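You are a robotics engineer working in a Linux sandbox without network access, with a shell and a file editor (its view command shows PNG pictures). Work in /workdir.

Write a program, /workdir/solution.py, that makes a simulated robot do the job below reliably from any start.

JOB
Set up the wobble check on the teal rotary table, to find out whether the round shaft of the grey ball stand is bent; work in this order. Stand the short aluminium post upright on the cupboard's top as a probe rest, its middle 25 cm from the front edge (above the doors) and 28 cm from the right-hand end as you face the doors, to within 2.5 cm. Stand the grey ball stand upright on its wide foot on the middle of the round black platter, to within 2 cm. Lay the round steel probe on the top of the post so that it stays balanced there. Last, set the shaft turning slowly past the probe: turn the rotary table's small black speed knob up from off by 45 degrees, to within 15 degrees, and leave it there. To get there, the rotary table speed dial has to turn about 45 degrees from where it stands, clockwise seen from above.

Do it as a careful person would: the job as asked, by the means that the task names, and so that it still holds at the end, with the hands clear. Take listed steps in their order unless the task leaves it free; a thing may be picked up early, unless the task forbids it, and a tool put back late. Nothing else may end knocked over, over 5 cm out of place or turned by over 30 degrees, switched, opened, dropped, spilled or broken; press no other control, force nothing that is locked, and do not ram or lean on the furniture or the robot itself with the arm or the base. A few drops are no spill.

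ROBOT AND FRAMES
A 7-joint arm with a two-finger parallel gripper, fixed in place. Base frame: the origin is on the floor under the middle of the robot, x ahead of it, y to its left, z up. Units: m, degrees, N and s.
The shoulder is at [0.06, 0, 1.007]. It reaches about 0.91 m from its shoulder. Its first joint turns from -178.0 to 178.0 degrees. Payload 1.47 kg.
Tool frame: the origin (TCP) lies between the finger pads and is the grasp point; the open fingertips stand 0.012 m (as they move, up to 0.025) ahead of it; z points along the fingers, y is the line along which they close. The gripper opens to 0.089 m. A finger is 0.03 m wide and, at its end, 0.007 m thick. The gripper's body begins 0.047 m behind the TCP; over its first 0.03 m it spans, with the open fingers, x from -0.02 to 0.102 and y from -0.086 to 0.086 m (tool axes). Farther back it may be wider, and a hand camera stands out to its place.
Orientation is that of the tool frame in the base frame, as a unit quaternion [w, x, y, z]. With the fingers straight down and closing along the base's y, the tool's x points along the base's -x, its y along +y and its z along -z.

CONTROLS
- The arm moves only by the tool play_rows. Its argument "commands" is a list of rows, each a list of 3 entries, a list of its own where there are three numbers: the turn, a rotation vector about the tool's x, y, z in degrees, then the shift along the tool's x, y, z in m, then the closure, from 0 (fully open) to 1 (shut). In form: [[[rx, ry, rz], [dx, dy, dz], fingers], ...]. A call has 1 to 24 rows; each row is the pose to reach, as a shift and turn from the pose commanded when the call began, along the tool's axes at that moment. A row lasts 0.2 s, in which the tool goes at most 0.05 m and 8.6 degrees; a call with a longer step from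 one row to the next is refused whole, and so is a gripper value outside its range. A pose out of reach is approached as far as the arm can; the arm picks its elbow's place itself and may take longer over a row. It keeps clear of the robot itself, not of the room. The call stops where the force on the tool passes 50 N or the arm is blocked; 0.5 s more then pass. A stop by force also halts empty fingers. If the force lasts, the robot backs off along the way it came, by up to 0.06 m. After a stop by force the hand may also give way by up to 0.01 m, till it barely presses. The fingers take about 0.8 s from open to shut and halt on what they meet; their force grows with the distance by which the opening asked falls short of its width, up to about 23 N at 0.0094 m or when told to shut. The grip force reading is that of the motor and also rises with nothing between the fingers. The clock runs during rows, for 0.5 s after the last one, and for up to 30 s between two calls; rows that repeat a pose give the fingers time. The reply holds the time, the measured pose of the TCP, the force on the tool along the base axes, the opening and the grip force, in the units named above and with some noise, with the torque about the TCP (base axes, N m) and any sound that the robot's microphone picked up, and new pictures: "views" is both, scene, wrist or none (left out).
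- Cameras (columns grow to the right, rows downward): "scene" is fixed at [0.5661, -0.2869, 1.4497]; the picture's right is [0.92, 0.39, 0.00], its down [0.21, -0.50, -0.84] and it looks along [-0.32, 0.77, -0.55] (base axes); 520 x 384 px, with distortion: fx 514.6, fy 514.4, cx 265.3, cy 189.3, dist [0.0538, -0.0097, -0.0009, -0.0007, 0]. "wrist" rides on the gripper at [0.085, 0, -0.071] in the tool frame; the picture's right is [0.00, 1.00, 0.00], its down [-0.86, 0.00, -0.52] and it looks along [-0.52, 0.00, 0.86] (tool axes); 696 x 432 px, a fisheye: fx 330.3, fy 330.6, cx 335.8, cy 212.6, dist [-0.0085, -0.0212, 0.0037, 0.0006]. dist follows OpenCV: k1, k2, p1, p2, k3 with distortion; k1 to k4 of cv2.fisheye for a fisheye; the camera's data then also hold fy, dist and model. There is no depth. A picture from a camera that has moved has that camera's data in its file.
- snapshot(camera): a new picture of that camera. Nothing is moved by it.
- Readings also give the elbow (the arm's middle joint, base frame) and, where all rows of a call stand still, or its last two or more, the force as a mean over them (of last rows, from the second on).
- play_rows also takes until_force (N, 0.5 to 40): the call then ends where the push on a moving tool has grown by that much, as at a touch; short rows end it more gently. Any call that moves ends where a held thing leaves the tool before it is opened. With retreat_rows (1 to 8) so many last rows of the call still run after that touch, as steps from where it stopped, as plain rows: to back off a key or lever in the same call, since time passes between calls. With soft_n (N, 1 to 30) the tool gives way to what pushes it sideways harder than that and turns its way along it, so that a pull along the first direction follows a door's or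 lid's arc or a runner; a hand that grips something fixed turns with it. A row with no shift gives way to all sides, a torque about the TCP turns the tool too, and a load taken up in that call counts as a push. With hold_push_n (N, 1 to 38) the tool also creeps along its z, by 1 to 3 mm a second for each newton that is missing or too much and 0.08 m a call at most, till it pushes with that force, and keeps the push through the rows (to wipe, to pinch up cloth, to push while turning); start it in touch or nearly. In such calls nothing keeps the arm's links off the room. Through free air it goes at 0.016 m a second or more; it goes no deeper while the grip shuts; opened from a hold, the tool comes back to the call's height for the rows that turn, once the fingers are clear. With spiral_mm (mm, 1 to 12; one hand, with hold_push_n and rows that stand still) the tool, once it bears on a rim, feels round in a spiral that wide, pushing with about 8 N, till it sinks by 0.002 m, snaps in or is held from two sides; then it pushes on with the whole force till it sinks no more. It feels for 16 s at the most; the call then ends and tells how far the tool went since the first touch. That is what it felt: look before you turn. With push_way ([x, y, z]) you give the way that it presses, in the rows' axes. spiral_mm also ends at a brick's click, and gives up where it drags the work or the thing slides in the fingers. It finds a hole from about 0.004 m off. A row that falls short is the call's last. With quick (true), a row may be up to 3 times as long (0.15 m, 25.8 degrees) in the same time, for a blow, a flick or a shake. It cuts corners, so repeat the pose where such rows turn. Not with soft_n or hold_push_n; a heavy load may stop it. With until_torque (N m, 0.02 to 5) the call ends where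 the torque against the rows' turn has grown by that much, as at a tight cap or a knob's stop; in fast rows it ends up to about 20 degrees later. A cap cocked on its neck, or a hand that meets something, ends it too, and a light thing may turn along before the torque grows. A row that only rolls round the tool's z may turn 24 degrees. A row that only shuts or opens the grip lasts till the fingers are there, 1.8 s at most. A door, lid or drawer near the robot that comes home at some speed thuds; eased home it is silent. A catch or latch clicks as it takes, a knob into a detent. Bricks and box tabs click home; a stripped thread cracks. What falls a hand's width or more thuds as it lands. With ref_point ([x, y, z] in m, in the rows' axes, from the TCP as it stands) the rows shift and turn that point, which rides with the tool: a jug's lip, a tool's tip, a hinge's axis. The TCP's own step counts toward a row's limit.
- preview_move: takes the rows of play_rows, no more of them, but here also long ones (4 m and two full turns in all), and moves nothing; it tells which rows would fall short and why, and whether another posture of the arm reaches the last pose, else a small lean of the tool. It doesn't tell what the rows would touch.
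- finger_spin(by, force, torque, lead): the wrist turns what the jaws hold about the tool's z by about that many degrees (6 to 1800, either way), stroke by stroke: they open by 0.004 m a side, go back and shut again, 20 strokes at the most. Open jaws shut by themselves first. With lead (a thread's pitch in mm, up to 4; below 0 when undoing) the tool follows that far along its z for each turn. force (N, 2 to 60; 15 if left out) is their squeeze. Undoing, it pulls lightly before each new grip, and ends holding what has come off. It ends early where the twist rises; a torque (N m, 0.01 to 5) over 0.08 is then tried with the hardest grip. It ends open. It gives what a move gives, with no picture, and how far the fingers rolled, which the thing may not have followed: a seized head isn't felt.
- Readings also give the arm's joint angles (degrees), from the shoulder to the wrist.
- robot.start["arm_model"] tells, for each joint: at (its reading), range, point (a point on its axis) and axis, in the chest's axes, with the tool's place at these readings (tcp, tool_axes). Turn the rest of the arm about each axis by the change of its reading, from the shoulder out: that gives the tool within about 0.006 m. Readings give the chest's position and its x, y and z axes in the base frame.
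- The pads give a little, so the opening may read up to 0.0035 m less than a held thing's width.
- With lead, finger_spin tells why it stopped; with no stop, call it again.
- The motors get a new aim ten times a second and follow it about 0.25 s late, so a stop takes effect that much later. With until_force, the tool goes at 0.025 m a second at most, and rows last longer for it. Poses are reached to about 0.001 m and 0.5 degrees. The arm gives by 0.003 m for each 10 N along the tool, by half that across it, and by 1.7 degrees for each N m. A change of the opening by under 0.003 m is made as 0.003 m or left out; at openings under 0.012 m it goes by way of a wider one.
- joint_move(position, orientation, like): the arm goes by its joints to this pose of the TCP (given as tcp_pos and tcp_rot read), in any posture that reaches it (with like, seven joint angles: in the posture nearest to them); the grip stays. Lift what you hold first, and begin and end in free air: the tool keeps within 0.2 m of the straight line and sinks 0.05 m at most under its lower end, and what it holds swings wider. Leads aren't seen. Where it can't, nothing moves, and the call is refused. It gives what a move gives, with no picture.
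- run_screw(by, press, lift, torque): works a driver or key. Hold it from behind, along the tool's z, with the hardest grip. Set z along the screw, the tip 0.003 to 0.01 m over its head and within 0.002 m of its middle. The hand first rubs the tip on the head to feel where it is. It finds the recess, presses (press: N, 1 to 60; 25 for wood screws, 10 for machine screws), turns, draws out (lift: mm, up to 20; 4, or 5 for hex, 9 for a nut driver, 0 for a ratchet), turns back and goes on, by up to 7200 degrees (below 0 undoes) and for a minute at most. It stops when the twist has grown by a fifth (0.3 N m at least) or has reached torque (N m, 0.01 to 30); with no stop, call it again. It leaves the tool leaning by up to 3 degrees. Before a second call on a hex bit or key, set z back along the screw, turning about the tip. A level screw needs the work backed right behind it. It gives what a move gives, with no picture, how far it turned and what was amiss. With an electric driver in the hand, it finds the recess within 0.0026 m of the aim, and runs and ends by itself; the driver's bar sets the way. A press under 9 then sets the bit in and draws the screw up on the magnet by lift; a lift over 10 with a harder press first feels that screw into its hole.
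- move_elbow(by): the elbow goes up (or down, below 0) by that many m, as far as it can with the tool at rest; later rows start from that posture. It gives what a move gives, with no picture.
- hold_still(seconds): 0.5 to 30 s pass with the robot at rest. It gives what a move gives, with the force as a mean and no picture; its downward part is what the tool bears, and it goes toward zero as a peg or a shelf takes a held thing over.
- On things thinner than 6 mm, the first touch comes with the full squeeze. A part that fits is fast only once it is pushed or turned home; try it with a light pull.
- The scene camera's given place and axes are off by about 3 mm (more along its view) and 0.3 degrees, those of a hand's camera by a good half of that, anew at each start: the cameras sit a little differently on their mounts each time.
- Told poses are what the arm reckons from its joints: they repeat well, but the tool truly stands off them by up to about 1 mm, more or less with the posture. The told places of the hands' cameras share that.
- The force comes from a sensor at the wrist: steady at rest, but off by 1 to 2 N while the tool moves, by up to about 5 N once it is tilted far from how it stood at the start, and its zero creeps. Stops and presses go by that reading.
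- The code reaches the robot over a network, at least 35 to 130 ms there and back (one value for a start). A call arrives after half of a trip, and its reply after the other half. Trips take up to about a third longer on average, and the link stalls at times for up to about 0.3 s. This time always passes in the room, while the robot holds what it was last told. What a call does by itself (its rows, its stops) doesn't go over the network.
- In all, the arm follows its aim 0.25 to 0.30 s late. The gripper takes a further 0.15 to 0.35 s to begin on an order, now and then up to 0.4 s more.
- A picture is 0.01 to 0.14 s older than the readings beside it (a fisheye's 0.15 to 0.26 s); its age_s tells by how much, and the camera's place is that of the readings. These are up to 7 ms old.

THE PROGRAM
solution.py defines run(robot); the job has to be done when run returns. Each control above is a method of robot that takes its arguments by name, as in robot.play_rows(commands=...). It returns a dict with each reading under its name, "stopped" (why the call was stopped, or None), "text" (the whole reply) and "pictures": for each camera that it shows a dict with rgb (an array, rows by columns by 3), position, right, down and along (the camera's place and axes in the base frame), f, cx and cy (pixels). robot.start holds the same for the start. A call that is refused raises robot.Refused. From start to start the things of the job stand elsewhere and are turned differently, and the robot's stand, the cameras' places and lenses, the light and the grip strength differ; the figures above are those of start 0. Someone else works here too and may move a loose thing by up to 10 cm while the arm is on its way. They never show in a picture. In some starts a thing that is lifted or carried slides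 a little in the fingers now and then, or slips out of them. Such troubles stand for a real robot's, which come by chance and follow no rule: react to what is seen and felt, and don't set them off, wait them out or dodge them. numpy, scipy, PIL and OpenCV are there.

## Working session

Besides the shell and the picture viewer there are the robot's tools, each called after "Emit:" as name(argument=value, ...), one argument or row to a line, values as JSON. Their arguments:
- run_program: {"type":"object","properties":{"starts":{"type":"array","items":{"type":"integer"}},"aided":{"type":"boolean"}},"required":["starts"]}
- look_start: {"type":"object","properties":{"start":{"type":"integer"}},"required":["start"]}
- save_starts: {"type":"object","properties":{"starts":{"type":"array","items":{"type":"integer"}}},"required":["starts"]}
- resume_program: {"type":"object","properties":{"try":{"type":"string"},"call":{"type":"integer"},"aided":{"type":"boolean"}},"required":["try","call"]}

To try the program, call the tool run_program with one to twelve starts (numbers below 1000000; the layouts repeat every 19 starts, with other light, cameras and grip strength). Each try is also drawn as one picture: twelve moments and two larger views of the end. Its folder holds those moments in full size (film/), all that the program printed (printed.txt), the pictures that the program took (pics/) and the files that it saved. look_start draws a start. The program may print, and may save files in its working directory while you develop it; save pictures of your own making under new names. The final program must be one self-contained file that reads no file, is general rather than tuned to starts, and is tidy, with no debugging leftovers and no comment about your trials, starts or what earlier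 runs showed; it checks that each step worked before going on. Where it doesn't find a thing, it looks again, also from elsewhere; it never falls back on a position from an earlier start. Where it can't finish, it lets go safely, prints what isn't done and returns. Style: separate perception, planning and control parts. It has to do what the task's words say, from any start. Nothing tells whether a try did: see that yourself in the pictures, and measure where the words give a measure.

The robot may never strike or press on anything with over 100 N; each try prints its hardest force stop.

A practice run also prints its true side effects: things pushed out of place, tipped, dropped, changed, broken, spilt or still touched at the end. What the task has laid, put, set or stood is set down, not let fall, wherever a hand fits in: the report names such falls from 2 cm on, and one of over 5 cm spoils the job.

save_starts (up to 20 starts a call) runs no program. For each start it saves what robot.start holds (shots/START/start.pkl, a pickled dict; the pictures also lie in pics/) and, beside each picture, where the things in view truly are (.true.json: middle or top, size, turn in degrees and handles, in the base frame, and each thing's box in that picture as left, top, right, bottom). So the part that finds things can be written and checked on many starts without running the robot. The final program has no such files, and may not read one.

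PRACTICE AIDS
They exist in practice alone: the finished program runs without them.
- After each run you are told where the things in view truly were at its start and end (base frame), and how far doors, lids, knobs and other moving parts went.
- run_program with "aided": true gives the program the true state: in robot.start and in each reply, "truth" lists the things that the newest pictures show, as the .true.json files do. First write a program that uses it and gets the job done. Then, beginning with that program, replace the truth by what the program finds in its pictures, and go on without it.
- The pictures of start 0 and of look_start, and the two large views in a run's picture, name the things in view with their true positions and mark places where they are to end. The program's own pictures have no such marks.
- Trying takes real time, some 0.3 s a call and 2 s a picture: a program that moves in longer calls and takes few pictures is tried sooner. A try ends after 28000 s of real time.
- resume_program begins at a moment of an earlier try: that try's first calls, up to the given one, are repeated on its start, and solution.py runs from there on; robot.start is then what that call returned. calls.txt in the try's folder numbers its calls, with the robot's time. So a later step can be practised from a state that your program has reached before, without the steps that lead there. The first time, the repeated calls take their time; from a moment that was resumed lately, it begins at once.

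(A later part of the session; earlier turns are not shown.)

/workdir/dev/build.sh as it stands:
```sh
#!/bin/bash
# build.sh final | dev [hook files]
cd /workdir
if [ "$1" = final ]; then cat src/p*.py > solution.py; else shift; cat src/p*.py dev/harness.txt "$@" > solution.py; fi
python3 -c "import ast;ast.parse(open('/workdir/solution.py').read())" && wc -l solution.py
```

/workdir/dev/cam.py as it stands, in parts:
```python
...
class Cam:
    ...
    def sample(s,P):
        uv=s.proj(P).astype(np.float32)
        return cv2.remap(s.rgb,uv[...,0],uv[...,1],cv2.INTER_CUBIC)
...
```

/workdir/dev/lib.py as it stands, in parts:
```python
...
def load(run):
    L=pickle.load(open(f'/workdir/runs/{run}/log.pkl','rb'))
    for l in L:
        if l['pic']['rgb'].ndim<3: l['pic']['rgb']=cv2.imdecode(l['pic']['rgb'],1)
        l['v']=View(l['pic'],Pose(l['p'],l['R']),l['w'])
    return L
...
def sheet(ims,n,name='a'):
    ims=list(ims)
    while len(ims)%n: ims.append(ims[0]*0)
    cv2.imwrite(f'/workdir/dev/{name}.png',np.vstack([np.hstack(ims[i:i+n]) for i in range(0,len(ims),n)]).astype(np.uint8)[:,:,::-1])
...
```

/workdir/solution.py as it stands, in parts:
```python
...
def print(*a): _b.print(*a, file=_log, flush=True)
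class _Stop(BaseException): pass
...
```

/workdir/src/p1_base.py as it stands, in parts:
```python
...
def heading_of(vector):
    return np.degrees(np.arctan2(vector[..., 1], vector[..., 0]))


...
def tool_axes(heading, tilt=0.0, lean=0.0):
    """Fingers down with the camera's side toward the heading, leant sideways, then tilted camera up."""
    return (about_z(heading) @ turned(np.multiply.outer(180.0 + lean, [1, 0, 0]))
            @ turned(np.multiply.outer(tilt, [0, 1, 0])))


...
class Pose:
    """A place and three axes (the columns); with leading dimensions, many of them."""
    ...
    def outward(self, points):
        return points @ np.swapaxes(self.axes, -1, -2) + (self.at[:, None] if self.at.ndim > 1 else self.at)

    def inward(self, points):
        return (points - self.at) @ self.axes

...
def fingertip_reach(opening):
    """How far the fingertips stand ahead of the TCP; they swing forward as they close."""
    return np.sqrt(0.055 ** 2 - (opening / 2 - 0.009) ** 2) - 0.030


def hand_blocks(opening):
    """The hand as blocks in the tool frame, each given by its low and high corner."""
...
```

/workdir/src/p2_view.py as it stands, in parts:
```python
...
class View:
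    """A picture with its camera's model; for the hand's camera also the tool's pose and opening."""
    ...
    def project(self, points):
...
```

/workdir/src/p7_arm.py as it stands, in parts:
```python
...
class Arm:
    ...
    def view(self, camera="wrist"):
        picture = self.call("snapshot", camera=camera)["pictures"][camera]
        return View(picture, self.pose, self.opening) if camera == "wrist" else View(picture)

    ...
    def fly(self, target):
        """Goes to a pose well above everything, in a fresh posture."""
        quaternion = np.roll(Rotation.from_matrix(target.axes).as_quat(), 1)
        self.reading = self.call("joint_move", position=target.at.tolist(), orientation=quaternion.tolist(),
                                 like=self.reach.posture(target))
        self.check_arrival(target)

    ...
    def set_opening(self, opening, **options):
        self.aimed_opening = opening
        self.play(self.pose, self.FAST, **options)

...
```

```bash
cd /workdir; cat > dev/lg.sh <<'E'
#!/bin/bash
# lg.sh run from-call to-call
awk -v a=$2 -v b=$3 '{ if ($1 ~ /^[0-9]+$/) n=$1; if (n>=a && n<=b) print }' /workdir/runs/$1/log.txt | grep -v -E "set_opening<views|fly<views|rise_to<views|SNAP.*survey" | sed -E 's/ q\[[^]]*\]//; s/stopped in row [0-9]+: the //; s/force on the tool changed.*/touch/; s/<bring//; s/ t[0-9.]+ / /' | cut -c1-${4:-190}
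E
chmod +x dev/lg.sh; grep -n "FORCED" runs/009_start25/log.txt; dev/lg.sh 009_start25 50 100 | tail -n +1 | head -60
```

```text
24:FORCED post 0.74
96:FORCED ball stand 0.22
50 feel_down<carry<_drop_carry<put p[0.5176,0.3557,0.9089] a[150.0,-50.0,-0.0] F[0.6,-0.3,0.2] w0.04   
51 feel_down<carry<_drop_carry<put p[0.5174,0.3553,0.8733] a[150.0,-50.0,0.0] F[0.5,0.0,0.1] w0.04   
52 feel_down<carry<_drop_carry<put p[0.5175,0.3557,0.8708] a[150.0,-50.0,0.0] F[0.7,-0.1,1.7] w0.04 STOP touch
53 feel_down<carry<_drop_carry<put p[0.5174,0.3557,0.8708] a[150.0,-50.0,0.0] F[0.8,-0.1,1.8] w0.04 STOP touch
54 set_opening<release<carry<_drop_carry p[0.5174,0.3556,0.8708] a[150.0,-50.0,-0.0] F[0.5,0.0,1.4] w0.0455   
55 set_opening<release<carry<_drop_carry p[0.5174,0.3556,0.8708] a[150.0,-50.0,-0.0] F[0.5,-0.1,1.4] w0.0536   
56 rise_to<carry<_drop_carry<put p[0.5176,0.3553,0.9411] a[150.0,-50.0,-0.0] F[0.7,-0.6,1.1] w0.0536   
      refit post [0.526,0.351,0.859] ax[0.0,0.0,1.0] 0.79
      refit ball stand [0.473,0.455,0.85] ax[0.0,0.0,1.0] 0.94
      refit probe [0.353,0.413,0.827] ax[1.0,-0.06,0.0] 0.78
63 preview every row is in reach
64 move<take p[0.4735,0.4548,0.9792] a[120.0,-0.0,-0.0] F[0.2,0.0,0.0] w0.0543   
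65 SNAP 16 view<look<take  P[0.526,0.35,0.86]/-120/0 S[0.473,0.455,0.851]/-21/0 R[0.352,0.413,0.828]/-4/0
      refit ball stand [0.472,0.455,0.85] ax[0.0,0.0,1.0] 0.94
66 move<take p[0.4729,0.4549,0.9132] a[120.0,0.0,0.0] F[0.4,0.2,0.2] w0.0543   
67 SNAP 17 view<look<take  P[0.526,0.35,0.86]/-120/0 S[0.473,0.455,0.851]/-21/0 R[0.352,0.413,0.828]/-4/0
      refit ball stand [0.472,0.455,0.85] ax[0.0,0.0,1.0] 0.93
68 feel_down<take p[0.4716,0.4545,0.8676] a[120.0,0.0,-0.0] F[0.0,0.2,0.5] w0.0543   
69 set_opening<close_on<take p[0.4715,0.4543,0.8668] a[120.0,-0.0,-0.0] F[0.4,0.2,0.1] w0.0255   
70 rise_to<_drop_carry<put p[0.4719,0.4548,0.993] a[120.0,-0.0,0.0] F[0.2,0.1,-0.1] w0.0255   
FORCED ball stand 0.22
71 _drop_carry<put p[0.4938,0.3583,0.9922] a[114.0,0.0,-0.0] F[0.3,0.1,0.3] w0.0283  thud 
Trouble: the ball stand slipped out of the fingers.
72 set_opening<release<let_go p[0.4939,0.3583,0.9927] a[114.0,0.0,0.0] F[0.2,0.1,0.3] w0.0343   
73 set_opening<release<let_go p[0.4939,0.3583,0.9926] a[114.0,0.0,0.0] F[0.4,0.0,0.3] w0.0424   
74 rise_to<let_go p[0.4933,0.3584,1.0707] a[114.0,0.0,0.0] F[0.2,0.1,0.1] w0.0424   
      refit post [0.526,0.351,0.859] ax[0.0,0.0,1.0] 0.79
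      refit probe [0.353,0.413,0.827] ax[1.0,-0.07,0.0] 0.79
      search ball stand 1s [0.501,0.465,0.838] ax[-0.08,0.97,-0.23] 0.90 | [0.502,0.451,0.85] ax[0.0,0.0,1.0] 0.63 | [0.502,0.451,0.85] ax[0.0,0.0,1.0] 0.63
80 preview every row is in reach
81 move<take p[0.4989,0.483,0.9577] a[95.0,2.0,0.0] F[0.1,-0.1,-0.1] w0.0549   
82 SNAP 20 view<look<take  P[0.526,0.35,0.86]/-120/0 S[0.5,0.463,0.839]/-2/103 R[0.352,0.413,0.828]/-4/0
      refit ball stand [0.5,0.459,0.838] ax[-0.05,0.97,-0.23] 0.88
83 move<take p[0.4985,0.4762,0.9046] a[93.0,2.0,0.0] F[0.3,0.0,0.5] w0.0549   
84 SNAP 21 view<look<take  P[0.526,0.35,0.86]/-120/0 S[0.5,0.463,0.839]/-2/103 R[0.352,0.413,0.828]/-4/0
      refit ball stand [0.5,0.459,0.838] ax[-0.05,0.97,-0.23] 0.86
85 feel_down<take p[0.4987,0.4755,0.87] a[92.0,2.0,0.0] F[0.3,0.0,0.3] w0.0549   
86 feel_down<take p[0.4998,0.476,0.8653] a[93.0,2.0,0.0] F[-0.3,-0.2,0.9] w0.0549 STOP touch
87 feel_down<take p[0.4997,0.4757,0.8653] a[93.0,2.0,0.0] F[0.0,-0.4,0.7] w0.0549 STOP touch
Trouble: the fingers met something on their way to the ball stand.
88 rise_to<let_go p[0.498,0.4771,1.0705] a[93.0,2.0,0.0] F[-0.1,0.0,-0.1] w0.0549   
      refit post [0.526,0.35,0.859] ax[0.0,0.0,1.0] 0.79
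      refit ball stand [0.499,0.465,0.838] ax[-0.08,0.97,-0.23] 0.89
      refit probe [0.354,0.413,0.827] ax[1.0,-0.07,0.0] 0.83
94 preview every row is in reach
95 move<take p[0.4958,0.4622,0.9695] a[-72.0,5.0,0.0] F[0.0,0.3,0.2] w0.0387   
96 move<take p[0.4982,0.4819,0.9572] a[-85.0,3.0,-0.0] F[0.3,0.1,0.1] w0.0387   
97 SNAP 24 view<look<take  P[0.526,0.35,0.86]/-120/0 S[0.5,0.463,0.839]/-2/103 R[0.352,0.413,0.828]/-4/0
      refit ball stand [0.501,0.466,0.838] ax[-0.1,0.97,-0.23] 0.89
98 move<take p[0.4985,0.4813,0.9074] a[-84.0,3.0,0.0] F[0.0,-0.2,0.6] w0.0387   
99 SNAP 25 view<look<take  P[0.526,0.35,0.86]/-120/0 S[0.5,0.463,0.839]/-2/103 R[0.352,0.413,0.828]/-4/0
      refit ball stand [0.5,0.467,0.838] ax[-0.07,0.97,-0.23] 0.90
100 feel_down<take p[0.4988,0.4821,0.8713] a[-84.0,3.0,0.0] F[0.2,0.3,0.3] w0.0387   
```

```bash
cd /workdir; cat > dev/snaps.py <<'E'
import sys; sys.path.insert(0,'/workdir/dev')
from lib import *
ims=[]
for a in sys.argv[1:]:
    r,ii=a.split(':'); L=load(r)
    for i in ii.split(','): ims.append(np.clip(L[int(i)]['v'].rgb*1.2,0,255))
sheet(ims,2)
E
grep SNAP runs/009_start23/log.txt | sed -n '16,22p' | cut -c1-160; python3 dev/snaps.py 009_start25:18,20 009_start23:18,19
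```

```text
64 SNAP 15 view<views_from<survey  P[0.529,0.351,0.86]/-89/0 S[0.377,0.342,0.839]/-104/103 R[0.323,0.426,0.828]/43/3
66 SNAP 16 view<views_from<survey  P[0.529,0.351,0.86]/-89/0 S[0.377,0.342,0.839]/-104/103 R[0.323,0.426,0.828]/43/3
68 SNAP 17 view<views_from<survey  P[0.529,0.351,0.86]/-89/0 S[0.377,0.342,0.839]/-104/103 R[0.323,0.426,0.828]/43/3
70 SNAP 18 view<views_from<survey  P[0.529,0.351,0.86]/-89/0 S[0.377,0.342,0.839]/-104/103 R[0.323,0.426,0.828]/43/3
72 SNAP 19 view<views_from<survey  P[0.529,0.351,0.86]/-89/0 S[0.377,0.342,0.839]/-104/103 R[0.323,0.426,0.828]/43/3
74 SNAP 20 view<views_from<survey  P[0.529,0.351,0.86]/-89/0 S[0.377,0.342,0.839]/-104/103 R[0.323,0.426,0.828]/43/3
76 SNAP 21 view<views_from<survey  P[0.529,0.351,0.86]/-89/0 S[0.377,0.342,0.839]/-104/103 R[0.323,0.426,0.828]/43/3
```

View /workdir/dev/a.png

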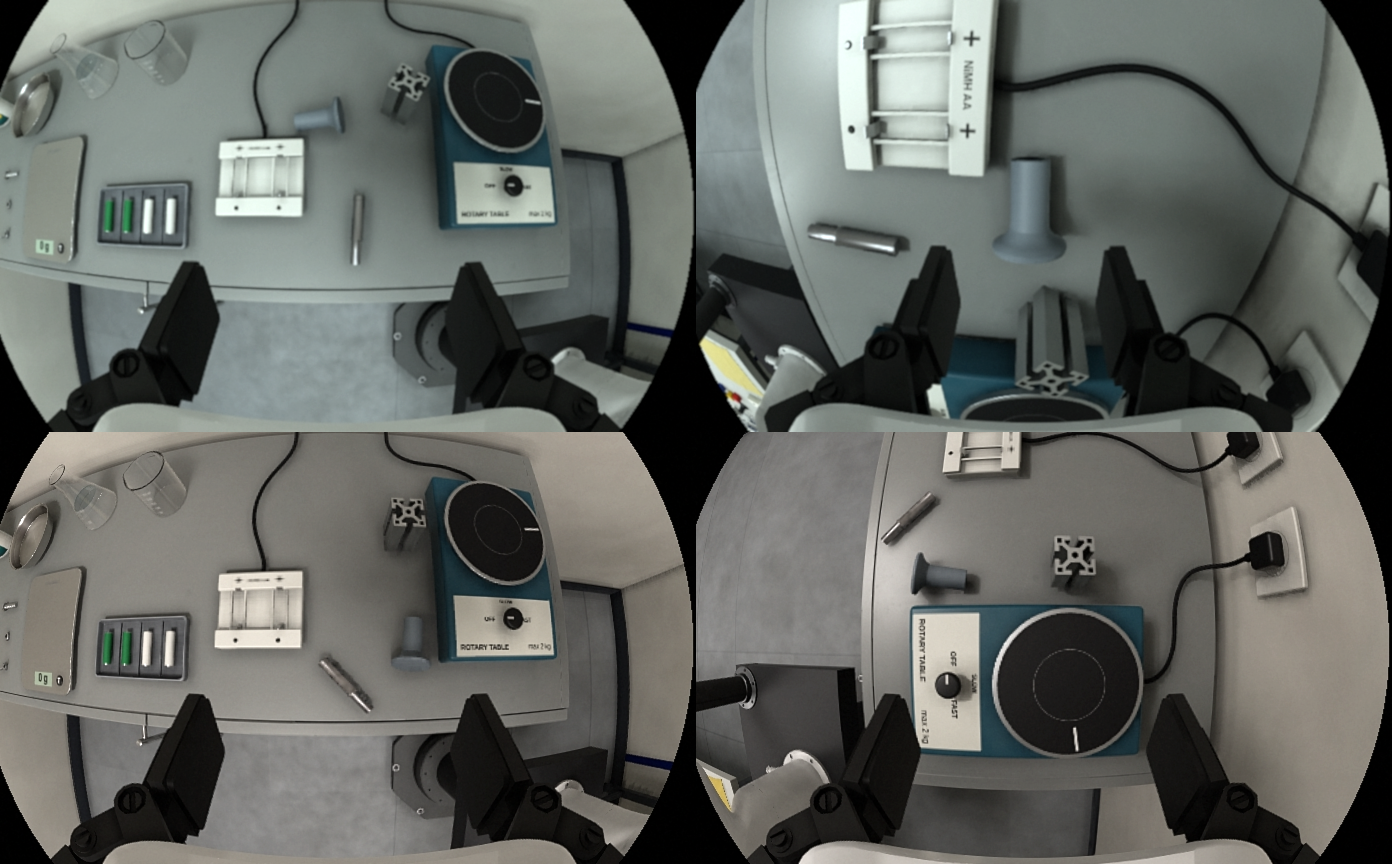

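```bash
cd /workdir; cat > dev/hook_hand.txt <<'E'
def _hook(job, r):
    arm = job.arm; v = job.first_views[0]
    at = v.camera.at + 0.30 * v.camera.axes[:, 2]
    h = heading_of(v.camera.axes[:, 2])
    for dh, ws in ((0, (0.089, 0.046, 0.030, 0.0)), (90, (0.03,))):
        axes = tool_axes(h + dh, 33.0) if dh == 0 else tool_axes(h + dh, 0.0)
        arm.fly(Pose(at + 0.03 * axes[:, 2], axes))
        for w in ws:
            arm.set_opening(w); arm.set_opening(w); arm.view('scene')
    raise _Stop()
E
dev/build.sh dev dev/hook_hand.txt
```

```text
1537 solution.py
```

Emit:
run_program(
  starts=[0],
  aided=true,
)

```text
start 0: the program ran to its end; ended at 20 s after 17 calls; force stops 0; side effects: none; picture: runs/010_start0/film.png
truly, at the start (base frame, m): short aluminium post middle [0.509, 0.29, 0.924], turned 97.0 degrees; side cupboard top top [0.506, 0.77, 0.82], turned -90.0 degrees; grey ball stand middle [0.455, 0.419, 0.851], turned 151.0 degrees; platter top top [0.525, 0.27, 0.884], turned 180.0 degrees; steel probe middle [0.333, 0.434, 0.828], turned 106.0 degrees; short post top top [0.509, 0.29, 0.964], turned 85.0 degrees; rotary table speed dial middle [0.4, 0.27, 0.887], turned to 0.0 degrees (shut 0.0, open 180.0)
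truly, at the end (base frame, m): short aluminium post middle [0.509, 0.29, 0.924], turned 97.0 degrees; side cupboard top top [0.506, 0.77, 0.82], turned -90.0 degrees; grey ball stand middle [0.455, 0.419, 0.851], turned 151.0 degrees; platter top top [0.525, 0.27, 0.884], turned 180.0 degrees; steel probe middle [0.333, 0.434, 0.828], turned 106.0 degrees; short post top top [0.509, 0.29, 0.964], turned 85.0 degrees; rotary table speed dial middle [0.4, 0.27, 0.887], turned to 0.0 degrees (shut 0.0, open 180.0)
truly, parts that move: rotary table speed dial turns from 0 (shut) to 180 (open) degrees: 0 at the start, 0 to 0 on the way, 0 at the end
HARNESS STOP real 11
```

```bash
cd /workdir; cat > dev/t19.py <<'E'
import sys; sys.path.insert(0,'/workdir/dev')
from lib import *
L=load('010_start0'); ims=[]
for k,l in enumerate(L):
    if k==1: continue
    v=View(l['pic']); T=Pose(l['p'],l['R']); tip=fingertip_reach(l['w'])
    # rectify on the plane x=+0.015 (or y=0 for the side view); 3 px per mm
    a,b=np.meshgrid(np.arange(-330,330)/3000,np.arange(-420,60)/3000)
    eye=T.inward(v.camera.at)
    if k<4: P=np.stack([0*a+0.012*np.sign(eye[0]),a,b+tip],-1)
    else: P=np.stack([a,0*a+np.sign(eye[1])*(l['w']/2+.007),b+tip],-1)
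    im=np.clip(sample(v.rgb,v.project(T.outward(P.reshape(-1,3))).reshape(*a.shape,2)),0,255); im=(255*(im/255)**0.6).astype(np.uint8).copy()
    for lo,hi in hand_blocks(l['w']):
        j=1 if k<4 else 0
        cv2.rectangle(im,(int(lo[j]*3000+330),int((lo[2]-tip)*3000+420)),(int(hi[j]*3000+330),int((hi[2]-tip)*3000+420)),(255,0,0),1)
    for z in range(0,140,10): cv2.putText(im,str(z),(2,420-3*z+4),0,.4,(255,255,0))
    ims.append(im); print(l['w'],eye.round(3))
sheet(ims,2)
E
python3 dev/t19.py
```

```text
0.0889 [-0.122 -0.001 -0.304]
0.03 [-0.122 -0.001 -0.304]
0.0 [-0.122 -0.001 -0.304]
0.03 [ 0.    -0.251 -0.194]
```

View /workdir/dev/a.png

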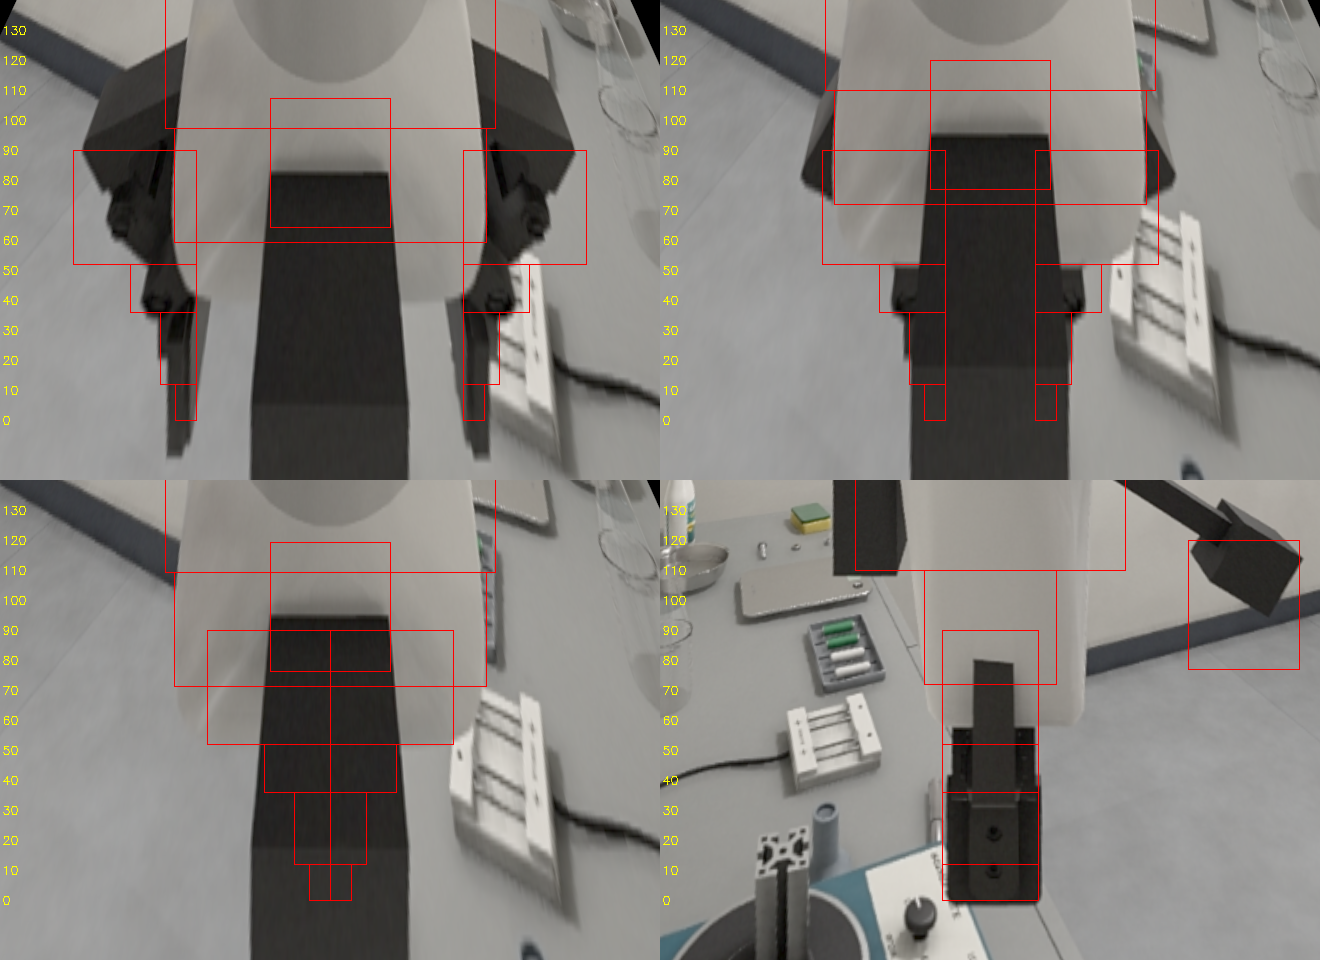

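```bash
cd /workdir; sed -i 's/tool_axes(h + dh, 33.0)/tool_axes(h + dh, -33.0)/; s/(90, (0.03,))):/):/' dev/hook_hand.txt; dev/build.sh dev dev/hook_hand.txt; sed -i 's/010_start0/011_start0/; /if k==1: continue/d' dev/t19.py
```

```text
1537 solution.py
```

Emit:
run_program(
  starts=[0],
  aided=true,
)

```text
start 0: the program ran to its end; ended at 11 s after 13 calls; force stops 0; side effects: none; picture: runs/011_start0/film.png
truly, at the start (base frame, m): short aluminium post middle [0.509, 0.29, 0.924], turned 97.0 degrees; side cupboard top top [0.506, 0.77, 0.82], turned -90.0 degrees; grey ball stand middle [0.455, 0.419, 0.851], turned 151.0 degrees; platter top top [0.525, 0.27, 0.884], turned 180.0 degrees; steel probe middle [0.333, 0.434, 0.828], turned 106.0 degrees; short post top top [0.509, 0.29, 0.964], turned 85.0 degrees; rotary table speed dial middle [0.4, 0.27, 0.887], turned to 0.0 degrees (shut 0.0, open 180.0)
truly, at the end (base frame, m): short aluminium post middle [0.509, 0.29, 0.924], turned 97.0 degrees; side cupboard top top [0.506, 0.77, 0.82], turned -90.0 degrees; grey ball stand middle [0.455, 0.419, 0.851], turned 151.0 degrees; platter top top [0.525, 0.27, 0.884], turned 180.0 degrees; steel probe middle [0.333, 0.434, 0.828], turned 106.0 degrees; short post top top [0.509, 0.29, 0.964], turned 85.0 degrees; rotary table speed dial middle [0.4, 0.27, 0.887], turned to 0.0 degrees (shut 0.0, open 180.0)
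truly, parts that move: rotary table speed dial turns from 0 (shut) to 180 (open) degrees: 0 at the start, 0 to 0 on the way, 0 at the end
HARNESS STOP real 6
```

```bash
cd /workdir; python3 dev/t19.py
```

```text
0.0889 [-0.3    0.001 -0.03 ]
0.046 [-0.3    0.001 -0.03 ]
0.03 [-0.3    0.001 -0.03 ]
0.0 [-0.3    0.001 -0.03 ]
```

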